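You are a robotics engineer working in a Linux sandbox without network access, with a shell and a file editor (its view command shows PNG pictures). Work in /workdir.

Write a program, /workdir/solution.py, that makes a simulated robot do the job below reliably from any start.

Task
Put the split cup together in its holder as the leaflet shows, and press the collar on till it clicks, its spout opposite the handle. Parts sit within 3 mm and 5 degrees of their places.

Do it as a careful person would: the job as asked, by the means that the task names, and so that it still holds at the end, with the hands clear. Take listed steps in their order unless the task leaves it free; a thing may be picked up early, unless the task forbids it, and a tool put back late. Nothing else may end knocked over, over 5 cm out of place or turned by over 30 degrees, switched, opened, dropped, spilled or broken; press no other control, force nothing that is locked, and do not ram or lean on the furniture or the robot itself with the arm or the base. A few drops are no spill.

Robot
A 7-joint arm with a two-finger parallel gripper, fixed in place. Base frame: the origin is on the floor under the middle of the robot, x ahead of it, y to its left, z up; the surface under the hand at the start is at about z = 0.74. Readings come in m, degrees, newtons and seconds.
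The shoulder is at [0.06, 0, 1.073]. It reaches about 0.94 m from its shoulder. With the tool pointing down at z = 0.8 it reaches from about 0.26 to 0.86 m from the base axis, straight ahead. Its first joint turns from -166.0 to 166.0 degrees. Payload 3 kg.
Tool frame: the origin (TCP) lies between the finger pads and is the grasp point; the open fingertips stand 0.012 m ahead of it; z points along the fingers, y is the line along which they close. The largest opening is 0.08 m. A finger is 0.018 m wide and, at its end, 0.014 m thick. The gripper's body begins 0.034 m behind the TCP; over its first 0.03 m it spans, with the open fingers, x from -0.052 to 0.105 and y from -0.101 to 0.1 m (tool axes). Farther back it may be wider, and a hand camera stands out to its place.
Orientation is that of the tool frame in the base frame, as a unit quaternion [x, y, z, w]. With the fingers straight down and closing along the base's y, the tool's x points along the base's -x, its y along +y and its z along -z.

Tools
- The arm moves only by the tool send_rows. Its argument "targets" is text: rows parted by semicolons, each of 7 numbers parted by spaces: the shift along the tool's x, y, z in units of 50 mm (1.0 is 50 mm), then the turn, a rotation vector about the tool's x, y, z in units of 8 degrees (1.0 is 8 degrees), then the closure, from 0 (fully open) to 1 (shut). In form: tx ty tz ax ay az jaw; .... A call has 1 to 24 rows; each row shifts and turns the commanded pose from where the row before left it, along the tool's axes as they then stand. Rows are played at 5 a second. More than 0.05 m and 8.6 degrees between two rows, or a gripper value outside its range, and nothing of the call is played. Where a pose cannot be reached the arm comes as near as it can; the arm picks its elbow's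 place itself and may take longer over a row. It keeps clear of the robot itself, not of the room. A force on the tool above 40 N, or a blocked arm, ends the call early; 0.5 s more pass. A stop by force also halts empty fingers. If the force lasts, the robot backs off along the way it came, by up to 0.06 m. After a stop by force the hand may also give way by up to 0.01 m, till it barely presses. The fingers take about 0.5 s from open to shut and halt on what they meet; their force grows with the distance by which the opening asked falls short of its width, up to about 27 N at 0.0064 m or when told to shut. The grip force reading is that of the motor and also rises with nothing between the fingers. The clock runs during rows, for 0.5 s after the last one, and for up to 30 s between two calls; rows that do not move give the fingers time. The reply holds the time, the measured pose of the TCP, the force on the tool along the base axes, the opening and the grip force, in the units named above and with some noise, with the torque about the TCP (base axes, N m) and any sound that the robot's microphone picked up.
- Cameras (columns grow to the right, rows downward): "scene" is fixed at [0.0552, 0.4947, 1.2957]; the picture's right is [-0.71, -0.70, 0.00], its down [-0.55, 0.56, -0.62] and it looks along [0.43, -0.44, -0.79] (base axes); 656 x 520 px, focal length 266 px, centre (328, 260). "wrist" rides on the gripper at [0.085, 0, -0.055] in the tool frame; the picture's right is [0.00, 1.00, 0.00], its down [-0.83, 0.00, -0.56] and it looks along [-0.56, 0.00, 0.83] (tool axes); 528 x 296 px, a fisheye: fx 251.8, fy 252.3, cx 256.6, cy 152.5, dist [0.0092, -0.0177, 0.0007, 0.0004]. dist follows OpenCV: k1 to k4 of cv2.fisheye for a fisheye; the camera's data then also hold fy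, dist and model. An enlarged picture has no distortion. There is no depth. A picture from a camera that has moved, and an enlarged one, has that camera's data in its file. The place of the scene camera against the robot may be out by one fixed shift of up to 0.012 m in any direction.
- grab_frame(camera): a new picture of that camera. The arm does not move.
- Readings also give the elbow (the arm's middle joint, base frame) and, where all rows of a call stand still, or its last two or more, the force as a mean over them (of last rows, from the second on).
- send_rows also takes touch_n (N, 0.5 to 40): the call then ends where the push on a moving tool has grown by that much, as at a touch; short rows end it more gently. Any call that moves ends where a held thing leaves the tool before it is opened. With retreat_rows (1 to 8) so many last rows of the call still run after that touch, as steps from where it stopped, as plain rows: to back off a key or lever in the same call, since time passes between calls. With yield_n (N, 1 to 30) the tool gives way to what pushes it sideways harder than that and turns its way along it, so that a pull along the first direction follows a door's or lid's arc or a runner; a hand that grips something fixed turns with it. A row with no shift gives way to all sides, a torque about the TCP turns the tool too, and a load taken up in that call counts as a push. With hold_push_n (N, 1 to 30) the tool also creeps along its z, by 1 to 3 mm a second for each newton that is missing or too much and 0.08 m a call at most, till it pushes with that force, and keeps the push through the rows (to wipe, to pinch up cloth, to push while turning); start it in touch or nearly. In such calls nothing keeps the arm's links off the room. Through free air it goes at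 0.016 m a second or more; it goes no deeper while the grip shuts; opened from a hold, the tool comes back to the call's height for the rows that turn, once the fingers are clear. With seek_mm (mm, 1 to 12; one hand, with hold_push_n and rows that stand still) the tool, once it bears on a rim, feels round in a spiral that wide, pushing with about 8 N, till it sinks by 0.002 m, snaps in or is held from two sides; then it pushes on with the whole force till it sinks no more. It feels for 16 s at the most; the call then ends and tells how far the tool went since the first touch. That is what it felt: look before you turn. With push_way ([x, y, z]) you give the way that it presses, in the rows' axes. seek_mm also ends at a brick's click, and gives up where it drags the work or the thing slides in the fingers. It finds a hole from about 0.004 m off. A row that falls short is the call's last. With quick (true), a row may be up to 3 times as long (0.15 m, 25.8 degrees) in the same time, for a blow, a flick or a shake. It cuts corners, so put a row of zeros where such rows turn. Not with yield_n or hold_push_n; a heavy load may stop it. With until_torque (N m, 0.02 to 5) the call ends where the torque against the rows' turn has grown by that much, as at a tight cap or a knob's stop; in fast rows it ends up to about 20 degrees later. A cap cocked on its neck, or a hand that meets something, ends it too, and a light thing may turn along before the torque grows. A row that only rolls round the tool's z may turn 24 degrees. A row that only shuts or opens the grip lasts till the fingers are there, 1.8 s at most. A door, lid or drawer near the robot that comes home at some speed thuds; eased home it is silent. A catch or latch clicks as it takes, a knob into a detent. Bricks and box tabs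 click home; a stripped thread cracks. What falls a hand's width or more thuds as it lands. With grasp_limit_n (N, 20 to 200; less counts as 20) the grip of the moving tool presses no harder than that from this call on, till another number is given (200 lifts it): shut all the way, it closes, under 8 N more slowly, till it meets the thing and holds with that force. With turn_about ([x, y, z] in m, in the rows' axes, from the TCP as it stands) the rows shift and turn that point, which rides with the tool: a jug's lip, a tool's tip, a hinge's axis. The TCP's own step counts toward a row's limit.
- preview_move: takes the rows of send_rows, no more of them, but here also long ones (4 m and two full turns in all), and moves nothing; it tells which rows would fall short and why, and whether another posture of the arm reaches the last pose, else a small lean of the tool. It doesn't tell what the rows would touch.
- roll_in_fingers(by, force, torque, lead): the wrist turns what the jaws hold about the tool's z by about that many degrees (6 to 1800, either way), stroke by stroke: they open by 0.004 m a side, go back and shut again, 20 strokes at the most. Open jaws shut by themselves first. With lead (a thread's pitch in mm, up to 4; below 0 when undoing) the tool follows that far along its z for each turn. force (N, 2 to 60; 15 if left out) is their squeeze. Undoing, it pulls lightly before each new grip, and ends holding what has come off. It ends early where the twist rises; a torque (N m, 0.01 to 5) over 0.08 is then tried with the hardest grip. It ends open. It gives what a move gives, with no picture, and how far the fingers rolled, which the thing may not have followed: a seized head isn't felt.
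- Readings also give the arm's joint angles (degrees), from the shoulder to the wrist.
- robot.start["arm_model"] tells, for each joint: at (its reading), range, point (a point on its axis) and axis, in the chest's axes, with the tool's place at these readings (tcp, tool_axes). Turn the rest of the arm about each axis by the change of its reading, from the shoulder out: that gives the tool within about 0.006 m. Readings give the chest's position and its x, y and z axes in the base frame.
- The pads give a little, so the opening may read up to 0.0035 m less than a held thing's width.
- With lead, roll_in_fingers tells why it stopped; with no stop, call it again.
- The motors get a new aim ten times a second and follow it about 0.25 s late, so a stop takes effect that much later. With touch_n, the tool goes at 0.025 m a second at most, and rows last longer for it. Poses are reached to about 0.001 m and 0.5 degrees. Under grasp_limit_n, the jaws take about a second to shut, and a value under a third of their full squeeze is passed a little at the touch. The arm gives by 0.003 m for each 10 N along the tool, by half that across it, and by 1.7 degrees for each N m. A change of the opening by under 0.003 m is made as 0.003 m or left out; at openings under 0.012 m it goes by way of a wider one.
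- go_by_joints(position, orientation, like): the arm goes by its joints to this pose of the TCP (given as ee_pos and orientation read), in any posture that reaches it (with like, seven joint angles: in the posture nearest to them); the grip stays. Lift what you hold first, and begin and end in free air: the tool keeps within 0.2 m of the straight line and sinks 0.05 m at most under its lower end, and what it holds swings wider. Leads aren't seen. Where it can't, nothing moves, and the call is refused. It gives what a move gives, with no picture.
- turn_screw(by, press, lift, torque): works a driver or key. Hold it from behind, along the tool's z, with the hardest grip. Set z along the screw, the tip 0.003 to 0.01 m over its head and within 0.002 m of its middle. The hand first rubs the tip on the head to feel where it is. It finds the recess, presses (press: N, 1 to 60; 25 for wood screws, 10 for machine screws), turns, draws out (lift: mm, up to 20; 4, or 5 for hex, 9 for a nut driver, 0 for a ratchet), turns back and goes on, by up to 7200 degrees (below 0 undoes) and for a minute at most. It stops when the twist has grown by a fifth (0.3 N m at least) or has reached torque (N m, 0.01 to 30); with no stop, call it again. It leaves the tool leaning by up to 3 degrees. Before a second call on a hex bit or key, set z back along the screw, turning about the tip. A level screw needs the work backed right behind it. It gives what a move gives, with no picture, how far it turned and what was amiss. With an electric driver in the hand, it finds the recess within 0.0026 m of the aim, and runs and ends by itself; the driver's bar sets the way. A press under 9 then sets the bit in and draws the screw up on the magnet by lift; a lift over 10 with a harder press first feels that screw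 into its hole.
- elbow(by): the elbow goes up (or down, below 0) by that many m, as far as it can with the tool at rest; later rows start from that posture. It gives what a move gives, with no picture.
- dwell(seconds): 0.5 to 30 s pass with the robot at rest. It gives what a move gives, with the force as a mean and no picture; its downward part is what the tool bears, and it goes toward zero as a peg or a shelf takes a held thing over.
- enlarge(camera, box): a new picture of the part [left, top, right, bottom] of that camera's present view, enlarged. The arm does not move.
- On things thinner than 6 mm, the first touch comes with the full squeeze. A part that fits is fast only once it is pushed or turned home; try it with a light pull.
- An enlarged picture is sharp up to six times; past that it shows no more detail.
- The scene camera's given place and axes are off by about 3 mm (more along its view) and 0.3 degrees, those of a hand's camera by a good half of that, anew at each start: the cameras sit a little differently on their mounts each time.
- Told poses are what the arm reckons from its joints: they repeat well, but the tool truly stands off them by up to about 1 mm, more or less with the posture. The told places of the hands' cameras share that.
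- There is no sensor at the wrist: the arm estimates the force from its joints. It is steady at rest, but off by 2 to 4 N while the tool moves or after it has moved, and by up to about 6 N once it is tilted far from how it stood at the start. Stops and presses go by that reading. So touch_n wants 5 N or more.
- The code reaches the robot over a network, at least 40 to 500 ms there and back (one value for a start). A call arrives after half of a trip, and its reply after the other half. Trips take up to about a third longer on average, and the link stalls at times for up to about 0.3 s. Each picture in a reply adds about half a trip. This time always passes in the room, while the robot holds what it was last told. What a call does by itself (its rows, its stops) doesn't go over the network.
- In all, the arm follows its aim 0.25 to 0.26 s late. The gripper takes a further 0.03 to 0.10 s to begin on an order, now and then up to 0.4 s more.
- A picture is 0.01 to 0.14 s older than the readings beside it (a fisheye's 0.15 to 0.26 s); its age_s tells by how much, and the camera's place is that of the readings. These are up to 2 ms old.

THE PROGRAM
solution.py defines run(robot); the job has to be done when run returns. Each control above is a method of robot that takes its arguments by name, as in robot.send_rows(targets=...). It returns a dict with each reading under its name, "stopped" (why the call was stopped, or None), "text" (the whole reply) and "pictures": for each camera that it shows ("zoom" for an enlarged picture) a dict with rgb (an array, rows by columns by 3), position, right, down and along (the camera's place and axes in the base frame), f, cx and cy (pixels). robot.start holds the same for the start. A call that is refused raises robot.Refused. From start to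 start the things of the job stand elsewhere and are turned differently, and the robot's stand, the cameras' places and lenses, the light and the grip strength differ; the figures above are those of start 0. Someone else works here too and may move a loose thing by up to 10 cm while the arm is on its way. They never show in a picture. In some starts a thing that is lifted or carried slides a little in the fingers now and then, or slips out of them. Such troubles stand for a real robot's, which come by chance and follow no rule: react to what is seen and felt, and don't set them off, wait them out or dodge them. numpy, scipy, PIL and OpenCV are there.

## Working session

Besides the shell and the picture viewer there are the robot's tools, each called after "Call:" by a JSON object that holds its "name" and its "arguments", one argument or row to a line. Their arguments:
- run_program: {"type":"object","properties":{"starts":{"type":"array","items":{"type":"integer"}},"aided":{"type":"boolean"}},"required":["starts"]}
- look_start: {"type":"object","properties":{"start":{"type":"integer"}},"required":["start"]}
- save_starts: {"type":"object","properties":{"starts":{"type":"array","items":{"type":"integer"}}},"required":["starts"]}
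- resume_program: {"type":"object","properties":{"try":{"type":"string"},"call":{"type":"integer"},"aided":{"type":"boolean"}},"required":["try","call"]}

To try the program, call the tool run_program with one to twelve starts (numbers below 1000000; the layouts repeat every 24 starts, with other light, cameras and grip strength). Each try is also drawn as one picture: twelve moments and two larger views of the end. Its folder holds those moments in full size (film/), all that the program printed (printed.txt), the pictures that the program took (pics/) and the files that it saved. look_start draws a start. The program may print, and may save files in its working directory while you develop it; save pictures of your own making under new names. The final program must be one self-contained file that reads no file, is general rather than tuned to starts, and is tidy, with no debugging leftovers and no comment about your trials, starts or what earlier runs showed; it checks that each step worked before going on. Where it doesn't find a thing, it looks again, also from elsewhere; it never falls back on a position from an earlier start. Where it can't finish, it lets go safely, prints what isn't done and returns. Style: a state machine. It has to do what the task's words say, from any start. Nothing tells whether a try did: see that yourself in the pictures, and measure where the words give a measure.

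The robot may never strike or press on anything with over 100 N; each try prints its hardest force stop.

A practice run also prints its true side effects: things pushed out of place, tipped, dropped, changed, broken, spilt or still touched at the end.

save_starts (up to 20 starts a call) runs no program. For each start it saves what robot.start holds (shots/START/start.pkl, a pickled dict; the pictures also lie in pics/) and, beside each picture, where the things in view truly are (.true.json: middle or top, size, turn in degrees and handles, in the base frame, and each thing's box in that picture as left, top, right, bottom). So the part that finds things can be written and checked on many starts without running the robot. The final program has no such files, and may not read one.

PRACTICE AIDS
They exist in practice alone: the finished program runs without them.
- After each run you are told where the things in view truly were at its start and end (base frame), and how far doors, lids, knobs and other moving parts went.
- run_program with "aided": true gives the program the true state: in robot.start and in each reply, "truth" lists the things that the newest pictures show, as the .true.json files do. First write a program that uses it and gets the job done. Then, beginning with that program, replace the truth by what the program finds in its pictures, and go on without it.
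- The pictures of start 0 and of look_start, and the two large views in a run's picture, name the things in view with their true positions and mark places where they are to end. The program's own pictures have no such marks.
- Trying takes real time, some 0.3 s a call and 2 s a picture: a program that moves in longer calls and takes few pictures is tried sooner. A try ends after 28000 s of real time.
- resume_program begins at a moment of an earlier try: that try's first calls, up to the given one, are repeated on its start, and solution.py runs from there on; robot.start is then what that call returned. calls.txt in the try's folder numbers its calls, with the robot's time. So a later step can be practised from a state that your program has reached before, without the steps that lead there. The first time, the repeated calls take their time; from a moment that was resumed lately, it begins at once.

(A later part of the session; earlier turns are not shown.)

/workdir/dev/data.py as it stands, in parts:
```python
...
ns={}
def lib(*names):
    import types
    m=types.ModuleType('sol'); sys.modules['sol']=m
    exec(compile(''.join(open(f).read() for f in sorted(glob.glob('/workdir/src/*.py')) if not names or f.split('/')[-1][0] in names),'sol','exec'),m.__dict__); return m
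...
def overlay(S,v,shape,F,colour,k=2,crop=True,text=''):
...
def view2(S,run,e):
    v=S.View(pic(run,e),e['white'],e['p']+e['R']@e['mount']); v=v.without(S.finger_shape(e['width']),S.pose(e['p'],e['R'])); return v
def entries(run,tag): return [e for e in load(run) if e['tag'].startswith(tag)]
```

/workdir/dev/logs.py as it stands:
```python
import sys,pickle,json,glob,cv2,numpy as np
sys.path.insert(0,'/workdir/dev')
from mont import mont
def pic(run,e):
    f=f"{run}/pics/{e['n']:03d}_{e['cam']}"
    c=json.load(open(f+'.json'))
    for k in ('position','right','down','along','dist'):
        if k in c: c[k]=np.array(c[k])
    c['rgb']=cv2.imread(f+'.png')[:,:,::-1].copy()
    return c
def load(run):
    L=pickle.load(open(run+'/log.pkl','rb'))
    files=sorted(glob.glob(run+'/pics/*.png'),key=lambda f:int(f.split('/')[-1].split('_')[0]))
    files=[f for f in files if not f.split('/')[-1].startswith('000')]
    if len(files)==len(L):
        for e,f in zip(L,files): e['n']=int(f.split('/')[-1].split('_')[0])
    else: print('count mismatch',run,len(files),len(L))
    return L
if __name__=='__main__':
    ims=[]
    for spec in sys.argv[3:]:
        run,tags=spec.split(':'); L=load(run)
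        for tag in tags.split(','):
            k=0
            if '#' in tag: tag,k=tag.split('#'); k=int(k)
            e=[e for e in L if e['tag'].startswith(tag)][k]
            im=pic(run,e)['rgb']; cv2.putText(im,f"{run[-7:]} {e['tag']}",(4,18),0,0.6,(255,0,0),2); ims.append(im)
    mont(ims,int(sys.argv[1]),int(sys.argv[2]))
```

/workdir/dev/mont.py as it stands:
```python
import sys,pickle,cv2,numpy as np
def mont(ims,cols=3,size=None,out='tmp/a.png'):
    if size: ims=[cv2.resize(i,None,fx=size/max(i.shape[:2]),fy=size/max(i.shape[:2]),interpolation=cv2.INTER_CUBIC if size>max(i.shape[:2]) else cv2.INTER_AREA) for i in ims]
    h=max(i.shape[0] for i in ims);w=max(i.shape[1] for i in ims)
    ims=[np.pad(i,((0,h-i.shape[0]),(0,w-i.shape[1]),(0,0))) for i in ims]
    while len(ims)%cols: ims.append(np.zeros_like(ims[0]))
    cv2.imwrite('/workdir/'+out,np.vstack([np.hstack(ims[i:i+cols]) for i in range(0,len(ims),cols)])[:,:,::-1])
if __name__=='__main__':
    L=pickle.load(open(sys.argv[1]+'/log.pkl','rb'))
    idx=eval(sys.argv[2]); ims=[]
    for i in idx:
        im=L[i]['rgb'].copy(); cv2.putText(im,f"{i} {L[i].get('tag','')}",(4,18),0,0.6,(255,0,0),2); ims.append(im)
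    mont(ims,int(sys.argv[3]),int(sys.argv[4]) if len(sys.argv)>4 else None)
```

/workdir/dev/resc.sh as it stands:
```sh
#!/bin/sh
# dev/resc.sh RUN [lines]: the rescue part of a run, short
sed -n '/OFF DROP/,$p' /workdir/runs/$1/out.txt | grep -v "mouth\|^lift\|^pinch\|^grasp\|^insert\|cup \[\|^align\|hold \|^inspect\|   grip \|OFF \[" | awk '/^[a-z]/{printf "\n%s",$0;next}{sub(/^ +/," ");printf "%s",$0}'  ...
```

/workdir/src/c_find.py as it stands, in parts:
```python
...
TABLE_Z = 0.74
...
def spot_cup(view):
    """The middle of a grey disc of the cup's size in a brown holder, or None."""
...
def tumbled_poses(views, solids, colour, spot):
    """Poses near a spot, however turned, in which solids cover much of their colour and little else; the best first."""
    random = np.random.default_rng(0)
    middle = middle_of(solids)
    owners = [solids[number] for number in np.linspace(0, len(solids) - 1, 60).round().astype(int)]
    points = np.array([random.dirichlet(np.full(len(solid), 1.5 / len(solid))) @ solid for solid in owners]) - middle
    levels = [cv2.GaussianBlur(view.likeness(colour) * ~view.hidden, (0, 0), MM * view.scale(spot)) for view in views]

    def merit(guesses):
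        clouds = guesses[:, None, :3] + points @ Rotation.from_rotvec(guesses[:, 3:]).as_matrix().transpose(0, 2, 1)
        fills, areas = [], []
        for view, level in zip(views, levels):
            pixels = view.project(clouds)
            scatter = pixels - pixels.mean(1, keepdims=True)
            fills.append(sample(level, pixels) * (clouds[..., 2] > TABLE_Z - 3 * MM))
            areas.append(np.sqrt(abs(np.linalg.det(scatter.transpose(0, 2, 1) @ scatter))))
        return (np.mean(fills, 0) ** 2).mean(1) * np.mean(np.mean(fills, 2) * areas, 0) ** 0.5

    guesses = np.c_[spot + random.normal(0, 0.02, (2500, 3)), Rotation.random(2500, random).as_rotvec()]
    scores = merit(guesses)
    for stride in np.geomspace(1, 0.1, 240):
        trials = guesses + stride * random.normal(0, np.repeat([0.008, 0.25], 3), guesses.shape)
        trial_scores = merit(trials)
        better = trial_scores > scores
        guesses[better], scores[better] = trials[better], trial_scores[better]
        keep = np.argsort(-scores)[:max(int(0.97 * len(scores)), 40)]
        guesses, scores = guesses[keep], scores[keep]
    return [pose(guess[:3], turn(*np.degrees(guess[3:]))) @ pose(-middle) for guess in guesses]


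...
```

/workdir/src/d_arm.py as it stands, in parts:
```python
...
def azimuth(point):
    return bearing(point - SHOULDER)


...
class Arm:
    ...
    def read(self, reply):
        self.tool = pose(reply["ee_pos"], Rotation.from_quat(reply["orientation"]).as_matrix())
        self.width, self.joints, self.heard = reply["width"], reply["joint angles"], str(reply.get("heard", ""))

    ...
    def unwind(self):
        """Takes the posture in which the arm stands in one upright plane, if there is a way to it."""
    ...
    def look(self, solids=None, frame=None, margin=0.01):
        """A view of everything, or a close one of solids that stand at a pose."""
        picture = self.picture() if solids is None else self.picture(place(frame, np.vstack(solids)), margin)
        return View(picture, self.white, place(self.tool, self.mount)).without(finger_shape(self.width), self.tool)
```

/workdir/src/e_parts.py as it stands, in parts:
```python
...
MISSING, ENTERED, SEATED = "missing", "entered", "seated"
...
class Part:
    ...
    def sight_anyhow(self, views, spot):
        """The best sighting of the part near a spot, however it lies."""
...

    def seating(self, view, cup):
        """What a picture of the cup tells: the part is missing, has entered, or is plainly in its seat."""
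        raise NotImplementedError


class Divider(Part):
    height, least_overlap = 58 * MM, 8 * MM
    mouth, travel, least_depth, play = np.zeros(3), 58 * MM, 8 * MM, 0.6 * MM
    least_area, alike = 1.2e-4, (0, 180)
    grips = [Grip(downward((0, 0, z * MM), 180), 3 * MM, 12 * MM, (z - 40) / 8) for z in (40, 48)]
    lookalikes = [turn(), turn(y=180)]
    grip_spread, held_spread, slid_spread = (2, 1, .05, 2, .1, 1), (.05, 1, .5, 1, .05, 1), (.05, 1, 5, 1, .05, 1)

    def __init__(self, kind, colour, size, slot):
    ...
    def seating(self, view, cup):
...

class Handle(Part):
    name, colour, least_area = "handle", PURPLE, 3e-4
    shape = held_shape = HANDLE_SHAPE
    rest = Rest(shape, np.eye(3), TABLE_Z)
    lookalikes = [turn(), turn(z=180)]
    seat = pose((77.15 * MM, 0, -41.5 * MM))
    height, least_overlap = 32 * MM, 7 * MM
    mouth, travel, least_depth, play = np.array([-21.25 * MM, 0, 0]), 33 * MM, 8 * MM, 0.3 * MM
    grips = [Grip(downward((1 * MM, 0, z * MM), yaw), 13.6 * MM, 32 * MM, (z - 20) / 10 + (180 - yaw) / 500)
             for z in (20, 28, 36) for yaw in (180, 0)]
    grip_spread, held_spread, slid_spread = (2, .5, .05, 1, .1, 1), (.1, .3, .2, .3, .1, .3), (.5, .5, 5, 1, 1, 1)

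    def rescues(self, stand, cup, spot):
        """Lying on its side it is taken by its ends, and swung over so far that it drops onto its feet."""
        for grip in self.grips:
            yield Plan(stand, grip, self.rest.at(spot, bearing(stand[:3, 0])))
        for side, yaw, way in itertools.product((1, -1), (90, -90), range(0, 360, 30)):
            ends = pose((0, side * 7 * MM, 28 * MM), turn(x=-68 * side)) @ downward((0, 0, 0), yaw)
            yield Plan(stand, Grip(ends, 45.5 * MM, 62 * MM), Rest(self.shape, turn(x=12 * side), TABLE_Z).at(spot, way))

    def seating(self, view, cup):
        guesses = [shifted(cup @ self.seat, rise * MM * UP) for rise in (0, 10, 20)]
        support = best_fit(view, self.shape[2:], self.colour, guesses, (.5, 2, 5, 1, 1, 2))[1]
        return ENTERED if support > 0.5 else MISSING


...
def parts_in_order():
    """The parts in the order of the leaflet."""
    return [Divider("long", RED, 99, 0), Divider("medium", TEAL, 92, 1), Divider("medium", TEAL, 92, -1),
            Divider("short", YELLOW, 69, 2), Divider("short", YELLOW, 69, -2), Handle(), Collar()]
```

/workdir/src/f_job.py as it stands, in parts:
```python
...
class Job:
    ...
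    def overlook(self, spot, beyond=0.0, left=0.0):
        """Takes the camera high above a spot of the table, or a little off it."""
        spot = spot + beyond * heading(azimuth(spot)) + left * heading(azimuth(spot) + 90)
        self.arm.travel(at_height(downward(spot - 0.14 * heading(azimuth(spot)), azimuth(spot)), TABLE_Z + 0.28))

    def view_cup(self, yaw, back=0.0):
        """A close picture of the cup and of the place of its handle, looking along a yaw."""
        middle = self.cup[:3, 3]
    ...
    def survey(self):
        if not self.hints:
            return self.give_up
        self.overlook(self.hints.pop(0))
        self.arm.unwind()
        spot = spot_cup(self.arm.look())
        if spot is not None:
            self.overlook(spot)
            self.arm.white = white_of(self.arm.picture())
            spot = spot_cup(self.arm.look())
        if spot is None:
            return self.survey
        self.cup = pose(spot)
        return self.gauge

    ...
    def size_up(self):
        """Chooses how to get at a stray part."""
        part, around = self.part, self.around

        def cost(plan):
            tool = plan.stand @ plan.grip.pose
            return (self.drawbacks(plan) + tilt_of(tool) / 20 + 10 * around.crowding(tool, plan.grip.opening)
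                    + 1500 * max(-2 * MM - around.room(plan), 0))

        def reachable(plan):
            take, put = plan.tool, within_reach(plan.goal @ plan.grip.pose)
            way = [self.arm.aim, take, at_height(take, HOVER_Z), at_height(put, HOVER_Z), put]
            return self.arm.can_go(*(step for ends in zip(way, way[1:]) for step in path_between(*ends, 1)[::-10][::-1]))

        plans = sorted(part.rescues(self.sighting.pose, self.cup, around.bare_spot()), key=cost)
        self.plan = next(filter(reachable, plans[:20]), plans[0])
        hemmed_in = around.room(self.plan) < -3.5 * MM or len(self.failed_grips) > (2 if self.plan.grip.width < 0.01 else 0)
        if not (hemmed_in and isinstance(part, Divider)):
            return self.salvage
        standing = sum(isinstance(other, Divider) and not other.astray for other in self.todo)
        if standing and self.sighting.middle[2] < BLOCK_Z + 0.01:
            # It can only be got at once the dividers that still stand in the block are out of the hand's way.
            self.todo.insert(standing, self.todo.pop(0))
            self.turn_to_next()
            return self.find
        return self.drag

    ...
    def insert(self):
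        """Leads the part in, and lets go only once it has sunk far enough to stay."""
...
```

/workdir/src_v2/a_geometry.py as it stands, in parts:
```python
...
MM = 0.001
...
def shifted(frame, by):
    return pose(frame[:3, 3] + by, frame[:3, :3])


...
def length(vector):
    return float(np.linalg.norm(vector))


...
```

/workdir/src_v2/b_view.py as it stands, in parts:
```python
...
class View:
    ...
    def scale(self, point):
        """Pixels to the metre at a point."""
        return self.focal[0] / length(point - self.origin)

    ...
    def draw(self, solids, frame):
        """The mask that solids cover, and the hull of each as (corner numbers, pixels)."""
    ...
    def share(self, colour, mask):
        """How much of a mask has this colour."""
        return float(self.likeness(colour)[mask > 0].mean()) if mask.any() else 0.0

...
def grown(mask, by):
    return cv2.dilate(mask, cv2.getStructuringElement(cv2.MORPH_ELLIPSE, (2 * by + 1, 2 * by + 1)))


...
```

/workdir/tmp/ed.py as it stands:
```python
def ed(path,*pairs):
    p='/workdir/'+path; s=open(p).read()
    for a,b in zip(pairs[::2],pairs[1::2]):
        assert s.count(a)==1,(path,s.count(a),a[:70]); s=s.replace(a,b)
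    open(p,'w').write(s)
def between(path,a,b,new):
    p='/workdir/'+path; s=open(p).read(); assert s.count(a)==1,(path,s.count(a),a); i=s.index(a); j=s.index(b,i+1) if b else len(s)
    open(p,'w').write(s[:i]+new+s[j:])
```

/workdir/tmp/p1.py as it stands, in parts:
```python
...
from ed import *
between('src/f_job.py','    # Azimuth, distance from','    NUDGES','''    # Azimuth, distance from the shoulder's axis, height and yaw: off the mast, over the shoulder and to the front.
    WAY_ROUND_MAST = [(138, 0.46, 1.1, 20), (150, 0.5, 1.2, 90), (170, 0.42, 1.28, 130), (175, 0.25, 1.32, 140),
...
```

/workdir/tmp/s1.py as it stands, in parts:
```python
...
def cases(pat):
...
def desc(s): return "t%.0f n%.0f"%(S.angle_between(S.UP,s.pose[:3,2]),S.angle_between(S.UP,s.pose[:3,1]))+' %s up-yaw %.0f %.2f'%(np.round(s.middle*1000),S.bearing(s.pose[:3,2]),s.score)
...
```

Call:
{"name": "run_program", "arguments": {
  "starts": [1,7,10]
}}

```text
start 1: the program ran to its end; ended at 782 s after 409 calls; force stops 0; side effects: none; picture: runs/045_start1/film.png
truly, at the start (base frame, m): short divider middle [0.018, 0.774, 0.775], turned -9.0 degrees; medium divider middle [0.003, 0.679, 0.775], turned -9.0 degrees; long divider middle [0.023, 0.805, 0.775], turned -9.0 degrees; medium divider middle [0.013, 0.742, 0.775], turned -9.0 degrees; short divider middle [0.008, 0.711, 0.775], turned -9.0 degrees; slide-in handle middle [0.329, 0.603, 0.756], turned 172.0 degrees; spout collar middle [0.383, 0.771, 0.752], turned -176.0 degrees; pouring strainer middle [-0.195, 0.627, 0.757], turned 0.0 degrees
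truly, at the end (base frame, m): short divider middle [0.206, 0.821, 0.779], turned 1.0 degrees; medium divider middle [0.206, 0.804, 0.779], turned 1.0 degrees; long divider middle [0.206, 0.787, 0.779], turned 1.0 degrees; medium divider middle [0.207, 0.77, 0.779], turned 1.0 degrees; short divider middle [0.207, 0.753, 0.779], turned 1.0 degrees; slide-in handle middle [0.282, 0.789, 0.782], turned 1.0 degrees; spout collar middle [0.201, 0.787, 0.812], turned 1.0 degrees; split cup body middle [0.21, 0.787, 0.777], turned 1.0 degrees; split cup leaflet middle [0.215, 1.03, 0.873], turned 15.0 degrees; slotted block middle [0.015, 0.753, 0.751], turned -9.0 degrees
Done: the dividers and the handle are in their seats, and the collar has clicked. END t782 calls 409

start 7: the program ran to its end; ended at 386 s after 234 calls; force stops 0; side effects: none; picture: runs/045_start7/film.png
truly, at the start (base frame, m): short divider middle [0.466, 0.462, 0.775], turned -80.0 degrees; medium divider middle [0.372, 0.445, 0.775], turned -80.0 degrees; long divider middle [0.498, 0.468, 0.775], turned -80.0 degrees; medium divider middle [0.435, 0.457, 0.775], turned -80.0 degrees; short divider middle [0.403, 0.451, 0.775], turned -80.0 degrees; slide-in handle middle [0.419, 0.151, 0.756], turned -106.0 degrees; spout collar middle [0.586, 0.122, 0.752], turned 61.0 degrees; split cup body middle [0.528, 0.302, 0.777], turned -45.0 degrees
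truly, at the end (base frame, m): short divider middle [0.549, 0.329, 0.779], turned -44.0 degrees; medium divider middle [0.537, 0.317, 0.779], turned -44.0 degrees; long divider middle [0.525, 0.305, 0.779], turned -44.0 degrees; medium divider middle [0.514, 0.292, 0.779], turned -44.0 degrees; short divider middle [0.502, 0.28, 0.779], turned 136.0 degrees; slide-in handle middle [0.58, 0.252, 0.782], turned -44.0 degrees; spout collar middle [0.522, 0.308, 0.812], turned -45.0 degrees; split cup body middle [0.528, 0.302, 0.777], turned -44.0 degrees; slotted block middle [0.435, 0.457, 0.751], turned -80.0 degrees; split cup leaflet middle [0.713, 0.512, 0.873], turned -54.0 degrees
Done: the dividers and the handle are in their seats, and the collar has clicked. END t386 calls 234

start 10: the program ran to its end; ended at 646 s after 361 calls; force stops 1, the hardest at 42 N; side effects: none; picture: runs/045_start10/film.png
truly, at the start (base frame, m): short divider middle [0.092, 0.677, 0.775], turned 3.0 degrees; medium divider middle [0.096, 0.581, 0.775], turned 3.0 degrees; long divider middle [0.09, 0.708, 0.775], turned 3.0 degrees; medium divider middle [0.093, 0.645, 0.775], turned 3.0 degrees; short divider middle [0.095, 0.613, 0.775], turned 3.0 degrees; slide-in handle middle [0.405, 0.606, 0.756], turned -99.0 degrees; spout collar middle [0.437, 0.707, 0.752], turned 180.0 degrees; slotted block middle [0.093, 0.645, 0.751], turned 3.0 degrees; pouring strainer middle [-0.145, 0.577, 0.757], turned 0.0 degrees; split cup body middle [0.259, 0.737, 0.777], turned 0.0 degrees
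truly, at the end (base frame, m): short divider middle [0.092, 0.677, 0.775], turned 3.0 degrees; medium divider middle [0.096, 0.581, 0.775], turned 3.0 degrees; long divider middle [0.327, 0.587, 0.775], turned 76.0 degrees; medium divider middle [0.093, 0.645, 0.775], turned 3.0 degrees; short divider middle [0.095, 0.613, 0.775], turned 3.0 degrees; slide-in handle middle [0.405, 0.606, 0.756], turned -99.0 degrees; spout collar middle [0.437, 0.707, 0.752], turned 180.0 degrees; split cup body middle [0.331, 0.586, 0.771], turned 8.0 degrees; slotted block middle [0.093, 0.645, 0.751], turned 3.0 degrees; split cup leaflet middle [0.226, 0.955, 0.873], turned 12.0 degrees
Not done: long divider, medium divider, medium divider, short divider, short divider, handle, collar END t646 calls 361
```

```bash
cd /workdir; python3 dev/sum.py 045 12; dev/resc.sh 045_start10 12; grep -h " Q " runs/045_start7/out.txt | head -8;  sed -n '/^find handle/,$p' runs/045_start1/out.txt | grep -v "^   hold\|^pinch\|^find\|^insp\|cup \[" | head -60
```

```text
1 OK t782  med:faglAR.f?ZfaglAI.H.H.?ZH.H.?ZVbf?ZD?ZVbf?ZD?ZVSR.f?ZVbf?ZD?ZVSCUlAI. han:faglAI.H. | lon/pinch#22 sup 0.45 | med/align#52 OFF DROP medium divider 3 9 | med/align#52 sup 0.00 | sho/lift#140 slid -7.2 | med/salvage#177 touch [0.5, -0.7, -28.7] [1.7, -2.5, 0.2] | med/salvage#218 touch [0.2, -0.7, -28.5] [-1.7, -1.1, -0.5] | med/salvage#251 touch [0.2, 0.5, -6.3] [-0.8, -0.8, -2.0] | med/set_down#257 HEARD thud [-0.7, -1.8, -2.8] | med/set_down#257 STOP stopped in row 10: the held thing left the tool; the commanded po | med/salvage#271 touch [-0.7, -0.2, -6.6] [-0.5, -0.8, -2.4] | med/salvage#304 touch [-0.1, -0.4, -5.5] [-0.3, -0.2, 0.7]
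7 OK t386  sho:faglAI.faglAR.f?ZVSCUlAI. col:faaglAI.P. | sho/align#120 OFF DROP short divider 2 8 | sho/align#120 HEARD thud [0.3, 0.9, -0.8] | sho/align#120 sup 0.00 | sho/salvage#134 touch [-0.3, -0.9, -6.2] [-1.8, -1.5, 2.3]
10 FAIL Not done: long divider, medium divider, medium divider, short divider, short div t646  lon:sG.faglAR.f?f?f?f?f?ZD?f?f?f?ZVbf?ZD?fafaf?f?fafaX | lon/align#26 OFF DROP long divider 22 24 | lon/align#26 sup 0.18 | lon/salvage#238 touch [-6.7, 0.1, -7.5] [1.9, 1.7, 2.2] | lon/salvage#238 touch [-6.9, 0.3, -51.0] [1.7, 3.4, 0.2]
 OFF DROP long 22 24
recover long #29 t49
search long #32 t52 sight t82 n50 [264, 743, 778] 80 0.45
search long #58 t100 sight t82 n50 [264, 743, 779] 80 0.45
search long #84 t147 sight t82 n50 [264, 743, 779] 80 0.46
search long #110 t193 sight t82 n50 [264, 743, 779] 80 0.46
search long #136 t240 sight t90 n39 [258, 739, 782] 71 0.77
size_up long #144 t255 Q [46.1, 61.6, 48.7, 63.4, -44.2, 72, -84.1] plan [20, 10, 29] w 0.058 tilt 39 goal [267, 725, 810]
drag long #145 t255 Q [46.1, 61.6, 48.7, 63.4, -44.2, 72, -84.1] touch [-0.6, -0.5, -60.9] [-0.4, 0.3, 1.7] STOP stopped in row 16: the force on the tool passed its limit at 42 N (the readings are from after the stop); the commanded pose is now the measured one [0.26, 0.6674, 0.8076] [-0.2, 2.4, 2]
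search long #150 t273 sight t100 n131 [245, 701, 794] -114 0.41
find long #165 t301 Q [23.1, -14.4, 50.8, 136.7, 14.1, 53.6, -10.6]
search long #177 t320 sight t84 n134 [247, 700, 793] 66 0.4

align medium divider #49 t75 Q [6.3, 23.9, 48.2, 127.6, -28.4, 39.7, -25.8]
insert medium divider #52 t78 Q [-15.4, 30.4, 50.1, 120.7, -34.4, 43.8, -78.5]
inspect medium divider #58 t89 Q [-12.8, 33.0, 46.8, 120.5, -36.9, 41.5, -76.4]
find medium divider #61 t91 Q [-22.8, 24.4, 53.4, 127.4, -29.8, 41.6, -84.0]
approach medium divider #63 t96 Q [-23.7, -32.5, 54.9, 145.1, 30.9, 59.0, -23.7]
grasp medium divider #65 t100 Q [-86.7, -33.7, 136.3, 117.2, 34.7, 42.6, -72.0]
pinch medium divider #67 t106 Q [-92.7, -41.9, 143.8, 114.7, 41.3, 36.8, -76.6]
lift medium divider #69 t107 Q [-92.7, -41.9, 143.8, 114.7, 41.3, 36.8, -76.6]
   sight t0 n90 [330.0, 603.0, 756.0] 172.0 0.88
approach handle #345 t670
   sight t0 n90 [330.0, 603.0, 756.0] 172.0 0.96
   grip [1.0, 0.0, 20.0] 180.0 lean 0.0
grasp handle #347 t674
lift handle #351 t682
align handle #354 t686
insert handle #358 t694
   mouth [-0.8, 0.2, 2.4]  [4.7, -1.3, -0.2]
   mouth [-0.1, -0.3, 2.2]  [4.7, -1.3, -0.2]
   mouth [0.2, 1.3, -12.1]  [5.0, -1.4, 0.2]
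push_home handle #369 t709
   sight t0 n90 [385.0, 771.0, 751.0] -176.0 0.86
approach collar #376 t723
   sight t0 n90 [385.0, 771.0, 752.0] -176.0 0.96
   grip [-10.0, 54.0, 25.0] -170.0 lean 0.0
grasp collar #378 t727
lift collar #382 t735
align collar #385 t739
insert collar #389 t747
   mouth [-0.3, -0.7, 2.9]  [13.0, -2.9, -0.1]
   mouth [0.1, 0.9, -5.3]  [12.9, -2.2, 0.2]
press collar #397 t760
   touch [-0.1, -0.1, -10.1] [0.6, -0.8, -0.4]
   HEARD snap [-2.8, -10.0, 19.3]
finish  #408 t780
Done: the dividers and the handle are in their seats, and the collar has clicked.
END t782 calls 409
```

```bash
cd /workdir; cat > tmp/s4.py <<'E'
import sys; sys.path.insert(0,'tmp')
from s1 import *
C=list(cases(sys.argv[1])); ims=[]
for k in eval(sys.argv[2]):
    run,es,sp,part=C[k]
    V=[view2(S,run,e) for e in es]; s=part.sight_anyhow(V,sp); print(k,desc(s))
    for v in V: ims.append(overlay(S,v,part.shape,s.pose,part.colour,crop=False))
mont(ims,3,500)
E
python3 tmp/s4.py 045_start10 "[0,4]"
```

```text
0 t90 n39 [258. 739. 781.] up-yaw -19 0.77
4 t90 n39 [258. 739. 782.] up-yaw 161 0.72
```

View /workdir/tmp/a.png

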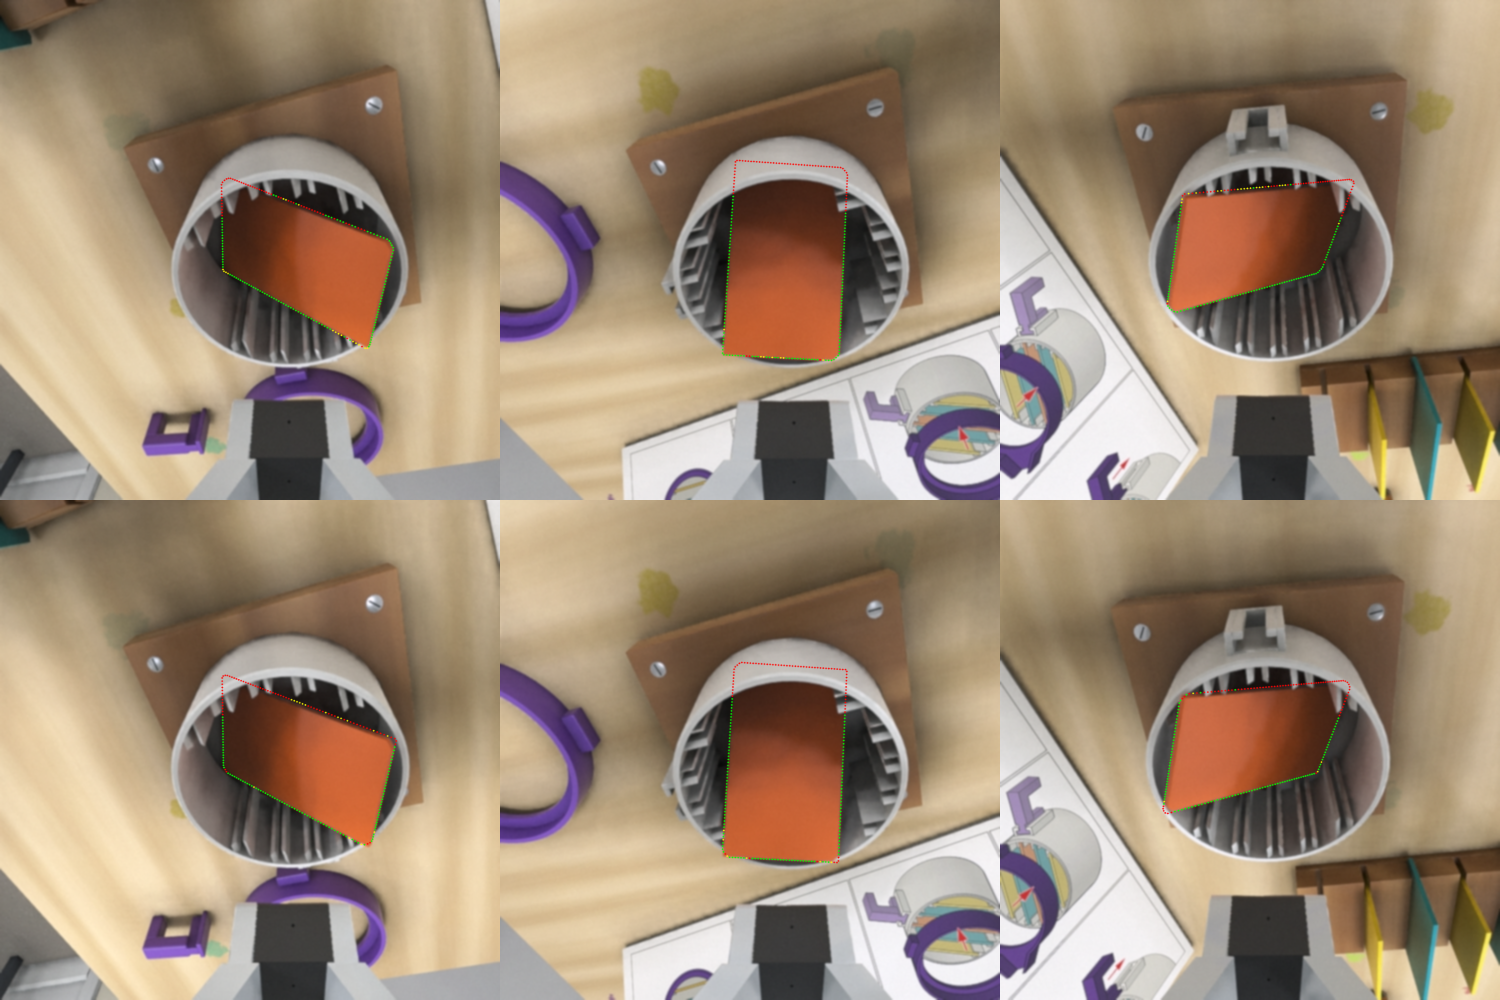

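```bash
cd /workdir; python3 - <<'E'
import sys,pickle; sys.path.insert(0,'tmp')
from ed import *
ed('src/c_find.py','    random = np.random.default_rng(0)\n','    random = np.random.default_rng(int(views[0].rgb.sum()))\n')
ed('src/f_job.py','''azimuth(spot)), TABLE_Z + 0.28))
''','''azimuth(spot)), TABLE_Z + 0.28))
        if self.cup is None or abs(self.arm.joints[2]) > 75:
            self.arm.unwind()
''','''        self.overlook(self.hints.pop(0))
        self.arm.unwind()
        spot = spot_cup(self.arm.look())
        if spot is not None:
            self.overlook(spot)
''','''        self.cup = None
        self.overlook(self.hints.pop(0))
        spot = spot_cup(self.arm.look())
        if spot is not None:
            self.overlook(spot)
''',
'''        if not (hemmed_in and isinstance(part, Divider)):
''','''        on_cup = length((self.sighting.middle - self.cup[:3, 3])[:2]) < 0.06
        if on_cup or not (hemmed_in and isinstance(part, Divider)):
''')
ed('src/f_job.py','''        self.cup = None
        self.overlook(self.hints.pop(0))
''','''        self.overlook(self.hints.pop(0))
        self.arm.unwind()
''','if self.cup is None or abs(self.arm.joints[2]) > 75','if abs(self.arm.joints[2]) > 75')
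E
dev/resc.sh 045_start1 30; python3 dev/logs.py 3 560 "runs/045_start1:search#1,search#2,inspect medium#2,inspect medium#3,search#5,search#6,search#9,search#10,search#14"
```

```text
 OFF DROP medium 3 9
recover medium #54 t85
search medium #57 t88 sight t92 n2 [93, 722, 741] -110 0.84
size_up medium #65 t105 plan [0, 10, 29] w 0.058 tilt 2 goal [218, 775, 810]
find medium #66 t105 sight t1 n89 [17, 744, 783] 170 0.76
approach medium #68 t113 sight t4 n94 [16, 750, 776] 171 0.7
push_home medium #91 t148 touch [-0.1, -1.5, -8.5] [-0.1, -1.2, -0.5]
push_home medium #96 t157 touch [0, -1.1, -8.4] [0.8, -1.2, -1.3]
search medium #101 t166 sight t92 n3 [93, 722, 742] -110 0.84
size_up medium #109 t183 plan [0, 10, 29] w 0.058 tilt 3 goal [218, 775, 810]
find short #110 t183 sight t3 n87 [21, 783, 783] 171 0.81
approach short #112 t191 sight t4 n86 [20, 783, 775] 171 0.81
find short #132 t221 sight t0 n90 [13, 719, 783] 170 0.75
approach short #134 t225 sight t4 n86 [11, 721, 775] 171 0.81
push_home medium #158 t261 touch [-0.2, -1.6, -8.5] [1.4, -0.1, 0.9]
push_home medium #163 t270 touch [-0.5, -1.2, -8.5] [0, 0, -0.1]
search medium #168 t279 sight t92 n3 [93, 722, 741] -110 0.85
size_up medium #176 t296 plan [0, 10, 29] w 0.058 tilt 3 goal [218, 776, 810]
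salvage medium #177 t296 touch [0.5, -0.7, -28.7] [1.7, -2.5, 0.2]
back_off medium #181 t311
search medium #184 t315 sight t92 n2 [93, 722, 742] -110 0.84
size_up medium #194 t335 plan [0, 10, 29] w 0.058 tilt 2 goal [218, 776, 810]
drag medium #195 t335 touch [-0.2, 0.4, -3.9] [-1.2, 0, -0.6]
search medium #201 t358 sight t91 n1 [93, 665, 741] -110 0.85
size_up medium #217 t393 plan [0, 10, 29] w 0.058 tilt 1 goal [218, 776, 810]
salvage medium #218 t393 touch [0.2, -0.7, -28.5] [-1.7, -1.1, -0.5]
back_off medium #222 t408
search medium #225 t412 sight t89 n177 [92, 665, 743] 68 0.8
size_up medium #235 t432 plan [-20, 10, 29] w 0.058 tilt 3 goal [218, 776, 810]
drag medium #236 t432 touch [-0.2, 0, -3.7] [3.2, -1.2, 1]
```

View /workdir/tmp/a.png

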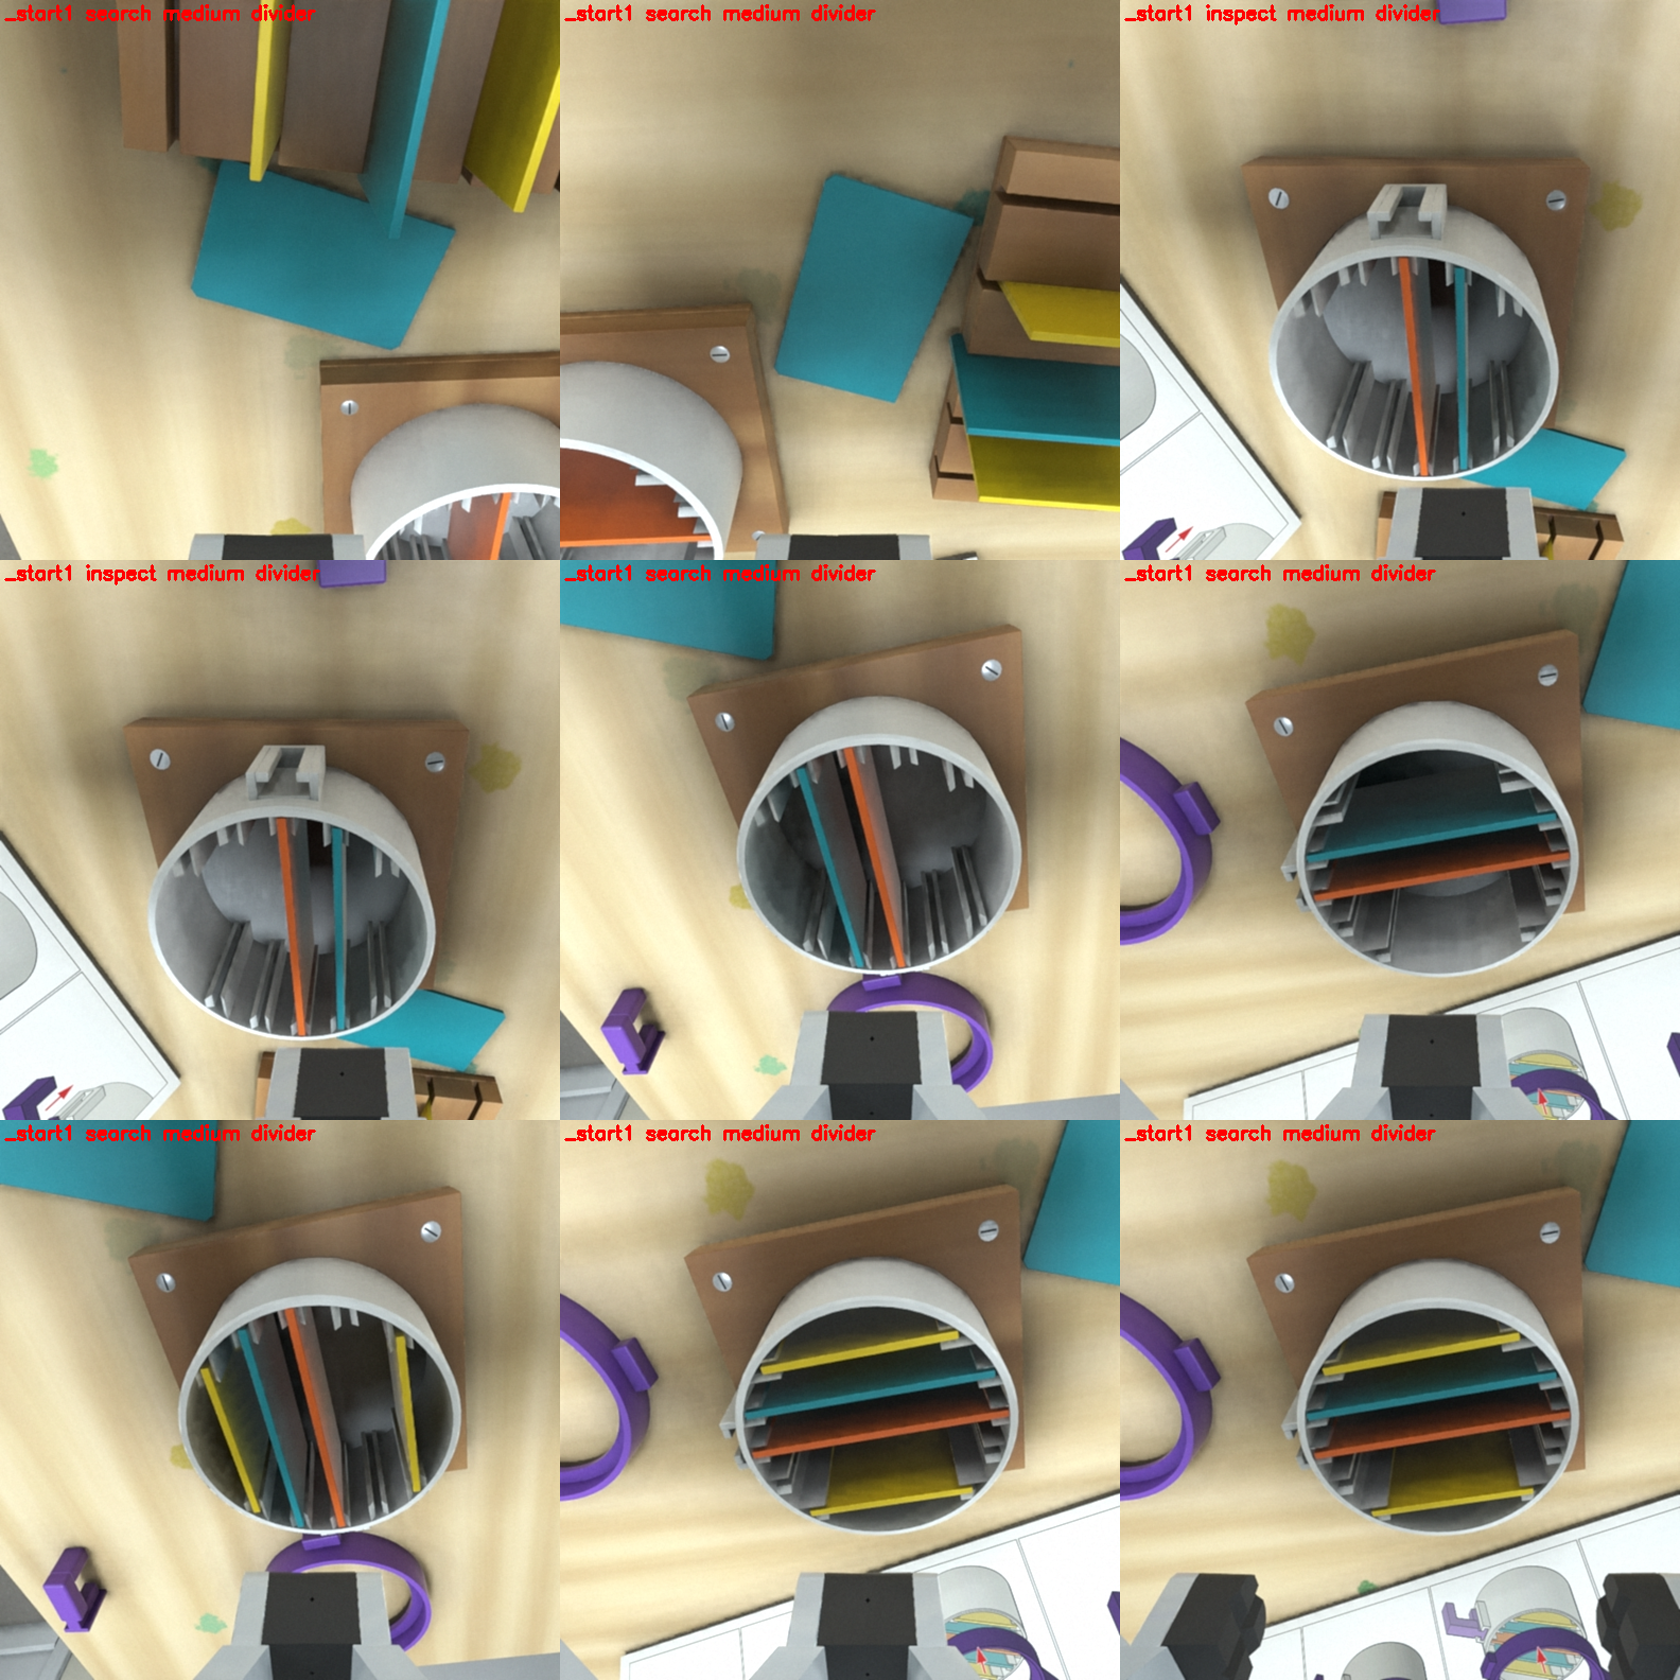

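```bash
cd /workdir; cat > tmp/s5.py <<'E'
import sys; sys.path.insert(0,'dev')
from data import *
S=lib(); run='runs/045_start1'; MM=S.MM; ims=[]
for e in entries(run,'inspect')[2:7]:
    v=view2(S,run,e); cup=e['cup']; self=S.parts_in_order()[2]
    mm,inside=v.scale(cup[:3,3])*MM,v.draw(S.CUP_BODY,cup)[0]; out=[]
    for rise in (0,2,4):
        frame=S.shifted(cup@self.seat,rise*MM*S.UP)
        top,higher=(v.draw([self.top],S.shifted(frame,by*MM*S.UP))[0] for by in (0,4))
        around=inside*(S.grown(v.draw(self.shape,frame)[0],round(1.5*mm))==0)
        out.append([round(x,2) for x in(v.share(self.colour,top),v.share(self.colour,around*S.grown(top,round(5*mm))),v.share(self.colour,around*higher),int((around*higher).sum()))])
    print(e['n'],e['tag'],out,self.seating(v,cup))
E
python3 tmp/s5.py; sed -n '/^insert medium/,+12p' runs/045_start1/out.txt | head -16
```

```text
70 inspect medium divider [[0.0, 0.01, 0.69, 15], [0.0, 0.01, 0.0, 1], [0.01, 0.01, 0.0, 0]] missing
111 inspect medium divider [[0.92, 0.01, 0.39, 15], [0.88, 0.01, 0.0, 1], [0.84, 0.0, 0.0, 0]] entered
117 inspect medium divider [[0.99, 0.01, 0.59, 15], [0.96, 0.01, 0.0, 0], [0.94, 0.01, 0.0, 0]] entered
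123 inspect medium divider [[0.99, 0.01, 0.72, 14], [0.98, 0.01, 0.0, 0], [0.97, 0.01, 0.0, 0]] entered
159 inspect short divider [[0.83, 0.01, 0.64, 21], [0.84, 0.01, 0.0, 0], [0.85, 0.01, 0.0, 0]] entered
insert medium divider #80 t132
   mouth [-0.7, 0.6, 2.5]  [0.2, 0.3, 0.2]
   mouth [-0.1, -0.0, 2.2]  [-0.2, -0.1, -0.4]
   mouth [0.1, -0.7, -25.4]  [-0.1, -0.1, 0.2]
inspect medium divider #88 t145
   cup [205.8, 786.6] 0.4 mount [-2.7, 2.1, 2.9]
push_home medium divider #91 t148
   touch [-0.1, -1.5, -8.5] [-0.1, -1.2, -0.5]
inspect medium divider #94 t156
   cup [206.0, 786.6] 0.42 mount [-2.7, 2.1, 2.9]
push_home medium divider #96 t157
   touch [0.0, -1.1, -8.4] [0.8, -1.2, -1.3]
inspect medium divider #99 t165
insert medium divider #335 t654
   mouth [-0.2, -0.0, 3.0]  [3.9, -0.9, 0.2]
   mouth [-0.0, 0.4, -13.1]  [3.7, -0.6, -0.1]
```

```bash
cd /workdir; cp src/e_parts.py tmp/e_old.py; python3 - <<'E'
import sys; sys.path.insert(0,'tmp')
from ed import *
between('src/e_parts.py','''            around = inside * (grown''','''                return ENTERED if rise else SEATED''','''            around = grown(view.draw(self.shape, frame)[0], round(1.5 * millimetre)) == 0
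            band = around * grown(top, round(5 * millimetre))
            on_top, beside, above, behind = (view.share(self.colour, mask)
                                             for mask in (top, band * inside, around * higher, band > inside))
            if on_top > 0.25 and beside < 0.12 and above - behind < 0.35:
''')
E
cat > tmp/s6.py <<'E'
import sys,re; sys.path.insert(0,'dev')
from data import *
S=lib(); MM=S.MM
src=open('src_v1/e_parts.py').read(); a=src.index('    def seating',src.index('class Divider')); b=src.index('class Handle')
import textwrap; ns=dict(S.__dict__); exec(textwrap.dedent(src[a:b]),ns); old=ns['seating']
import collections; C=collections.Counter()
for run in sorted(glob.glob('runs/02[4-6]_*')+glob.glob('runs/03[6-9]_*')+glob.glob('runs/04[0-5]_*')):
    try: L=entries(run,'inspect')
    except Exception: continue
    for e in L:
        if 'divider' not in e['tag'] or 'cup' not in e: continue
        v=view2(S,run,e); 
        for p in S.parts_in_order()[:5]:
            if p.name!=e['tag'][8:]: continue
            o,n=old(p,v,e['cup']),p.seating(v,e['cup']); C[o,n]+=1
            if o!=n: print(run,e['n'],p.name,p.seat[1,3],o,n,flush=True)
print(C)
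E
timeout 560 python3 tmp/s6.py 2>&1 | grep -v mismatch | tail -40
```

```text
runs/039_start7 153 short divider 0.034 entered seated
runs/040_start0 137 long divider 0.0 missing entered
runs/040_start1 165 short divider -0.034 entered seated
Traceback (most recent call last):
  File "/workdir/tmp/s6.py", line 12, in <module>
    v=view2(S,run,e);
  File "/workdir/dev/data.py", line 41, in view2
    v=S.View(pic(run,e),e['white'],e['p']+e['R']@e['mount']); v=v.without(S.finger_shape(e['width']),S.pose(e['p'],e['R'])); return v
             ~~~^^^^^^^
  File "/workdir/dev/logs.py", line 6, in pic
    c=json.load(open(f+'.json'))
                ~~~~^^^^^^^^^^^
FileNotFoundError: [Errno 2] No such file or directory: 'runs/041_start4/pics/016_zoom.json'
```

```bash
cd /workdir; sed -i "s#glob.glob('runs/02\[4-6\]_\*')+glob.glob('runs/03\[6-9\]_\*')+glob.glob('runs/04\[0-5\]_\*')#glob.glob('runs/04[2-5]_*')#" tmp/s6.py; timeout 560 python3 tmp/s6.py 2>&1 | grep -v mismatch | tail -20; python3 - <<'E'
import sys; sys.path.insert(0,'dev')
from data import *
ims=[]
for run,n in (('runs/039_start7',153),('runs/040_start0',137),('runs/040_start1',165)):
    e=[e for e in load(run) if e['n']==n][0]; ims.append(pic(run,e)['rgb'])
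mont(ims,3,500)
E
```

```text
runs/042_start13 202 medium divider 0.017 entered missing
runs/045_start1 111 medium divider -0.017 entered seated
runs/045_start1 117 medium divider -0.017 entered seated
runs/045_start1 123 medium divider -0.017 entered seated
runs/045_start1 194 medium divider -0.017 entered seated
runs/045_start1 199 medium divider -0.017 entered seated
Counter({('seated', 'seated'): 166, ('missing', 'missing'): 154, ('entered', 'entered'): 21, ('entered', 'seated'): 5, ('entered', 'missing'): 1})
```

View /workdir/tmp/a.png

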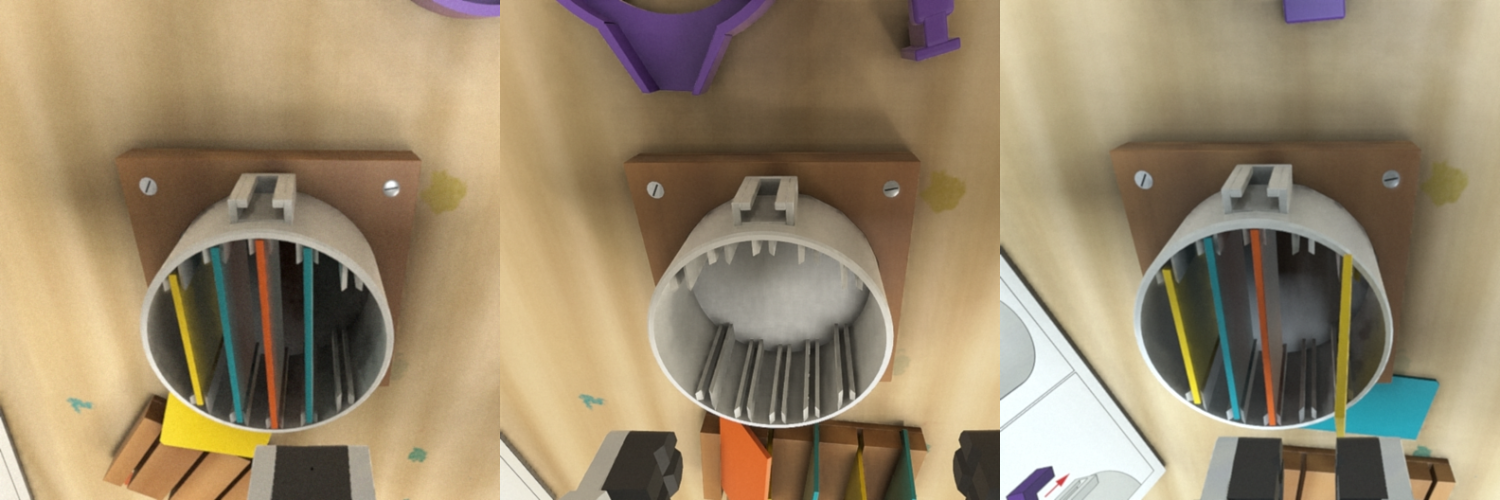

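```bash
cd /workdir; cat > tmp/s5.py <<'E'
import sys; sys.path.insert(0,'dev')
from data import *
S=lib(); MM=S.MM
for run,n,k in (('runs/039_start7',153,3),('runs/040_start0',137,0),('runs/040_start1',165,4),('runs/045_start1',111,2),('runs/042_start13',202,1)):
    e=[e for e in load(run) if e['n']==n][0]
    v=view2(S,run,e); cup=e['cup']; self=S.parts_in_order()[k]
    mm,inside=v.scale(cup[:3,3])*MM,v.draw(S.CUP_BODY,cup)[0]; out=[]
    for rise in range(0,50,2):
        frame=S.shifted(cup@self.seat,rise*MM*S.UP)
        top,higher=(v.draw([self.top],S.shifted(frame,by*MM*S.UP))[0] for by in (0,4))
        around=(S.grown(v.draw(self.shape,frame)[0],round(1.5*mm))==0); band=around*S.grown(top,round(5*mm))
        r=[round(v.share(self.colour,m),2) for m in(top,band*inside,around*higher,band>inside,band)]+[int((around*higher).sum())]
        if r[0]>.25 and r[1]<.15 and len(out)<4: out.append((rise,r))
    print(run,out)
E
python3 tmp/s5.py; sed -n '/^insert short.*#14/,+12p' runs/040_start1/out.txt
```

```text
runs/039_start7 [(0, [0.91, 0.03, 0.38, 0.97, 0.09, 22]), (2, [0.69, 0.02, 0.67, 0.99, 0.15, 39]), (4, [0.48, 0.02, 0.45, 1.0, 0.19, 62]), (6, [0.28, 0.02, 0.41, 1.0, 0.24, 68])]
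runs/040_start0 [(48, [0.26, 0.0, 0.0, 0.93, 0.37, 0])]
runs/040_start1 [(0, [0.64, 0.04, 0.4, 0.08, 0.04, 25]), (2, [0.59, 0.03, 0.36, 0.15, 0.04, 25]), (4, [0.53, 0.01, 0.37, 0.14, 0.03, 24]), (6, [0.47, 0.01, 0.2, 0.11, 0.02, 26])]
runs/045_start1 [(0, [0.92, 0.01, 0.5, 0.44, 0.03, 21]), (2, [0.88, 0.01, 0.06, 0.31, 0.03, 25]), (4, [0.84, 0.0, 0.0, 0.2, 0.02, 25]), (6, [0.8, 0.01, 0.0, 0.17, 0.02, 25])]
runs/042_start13 []
```

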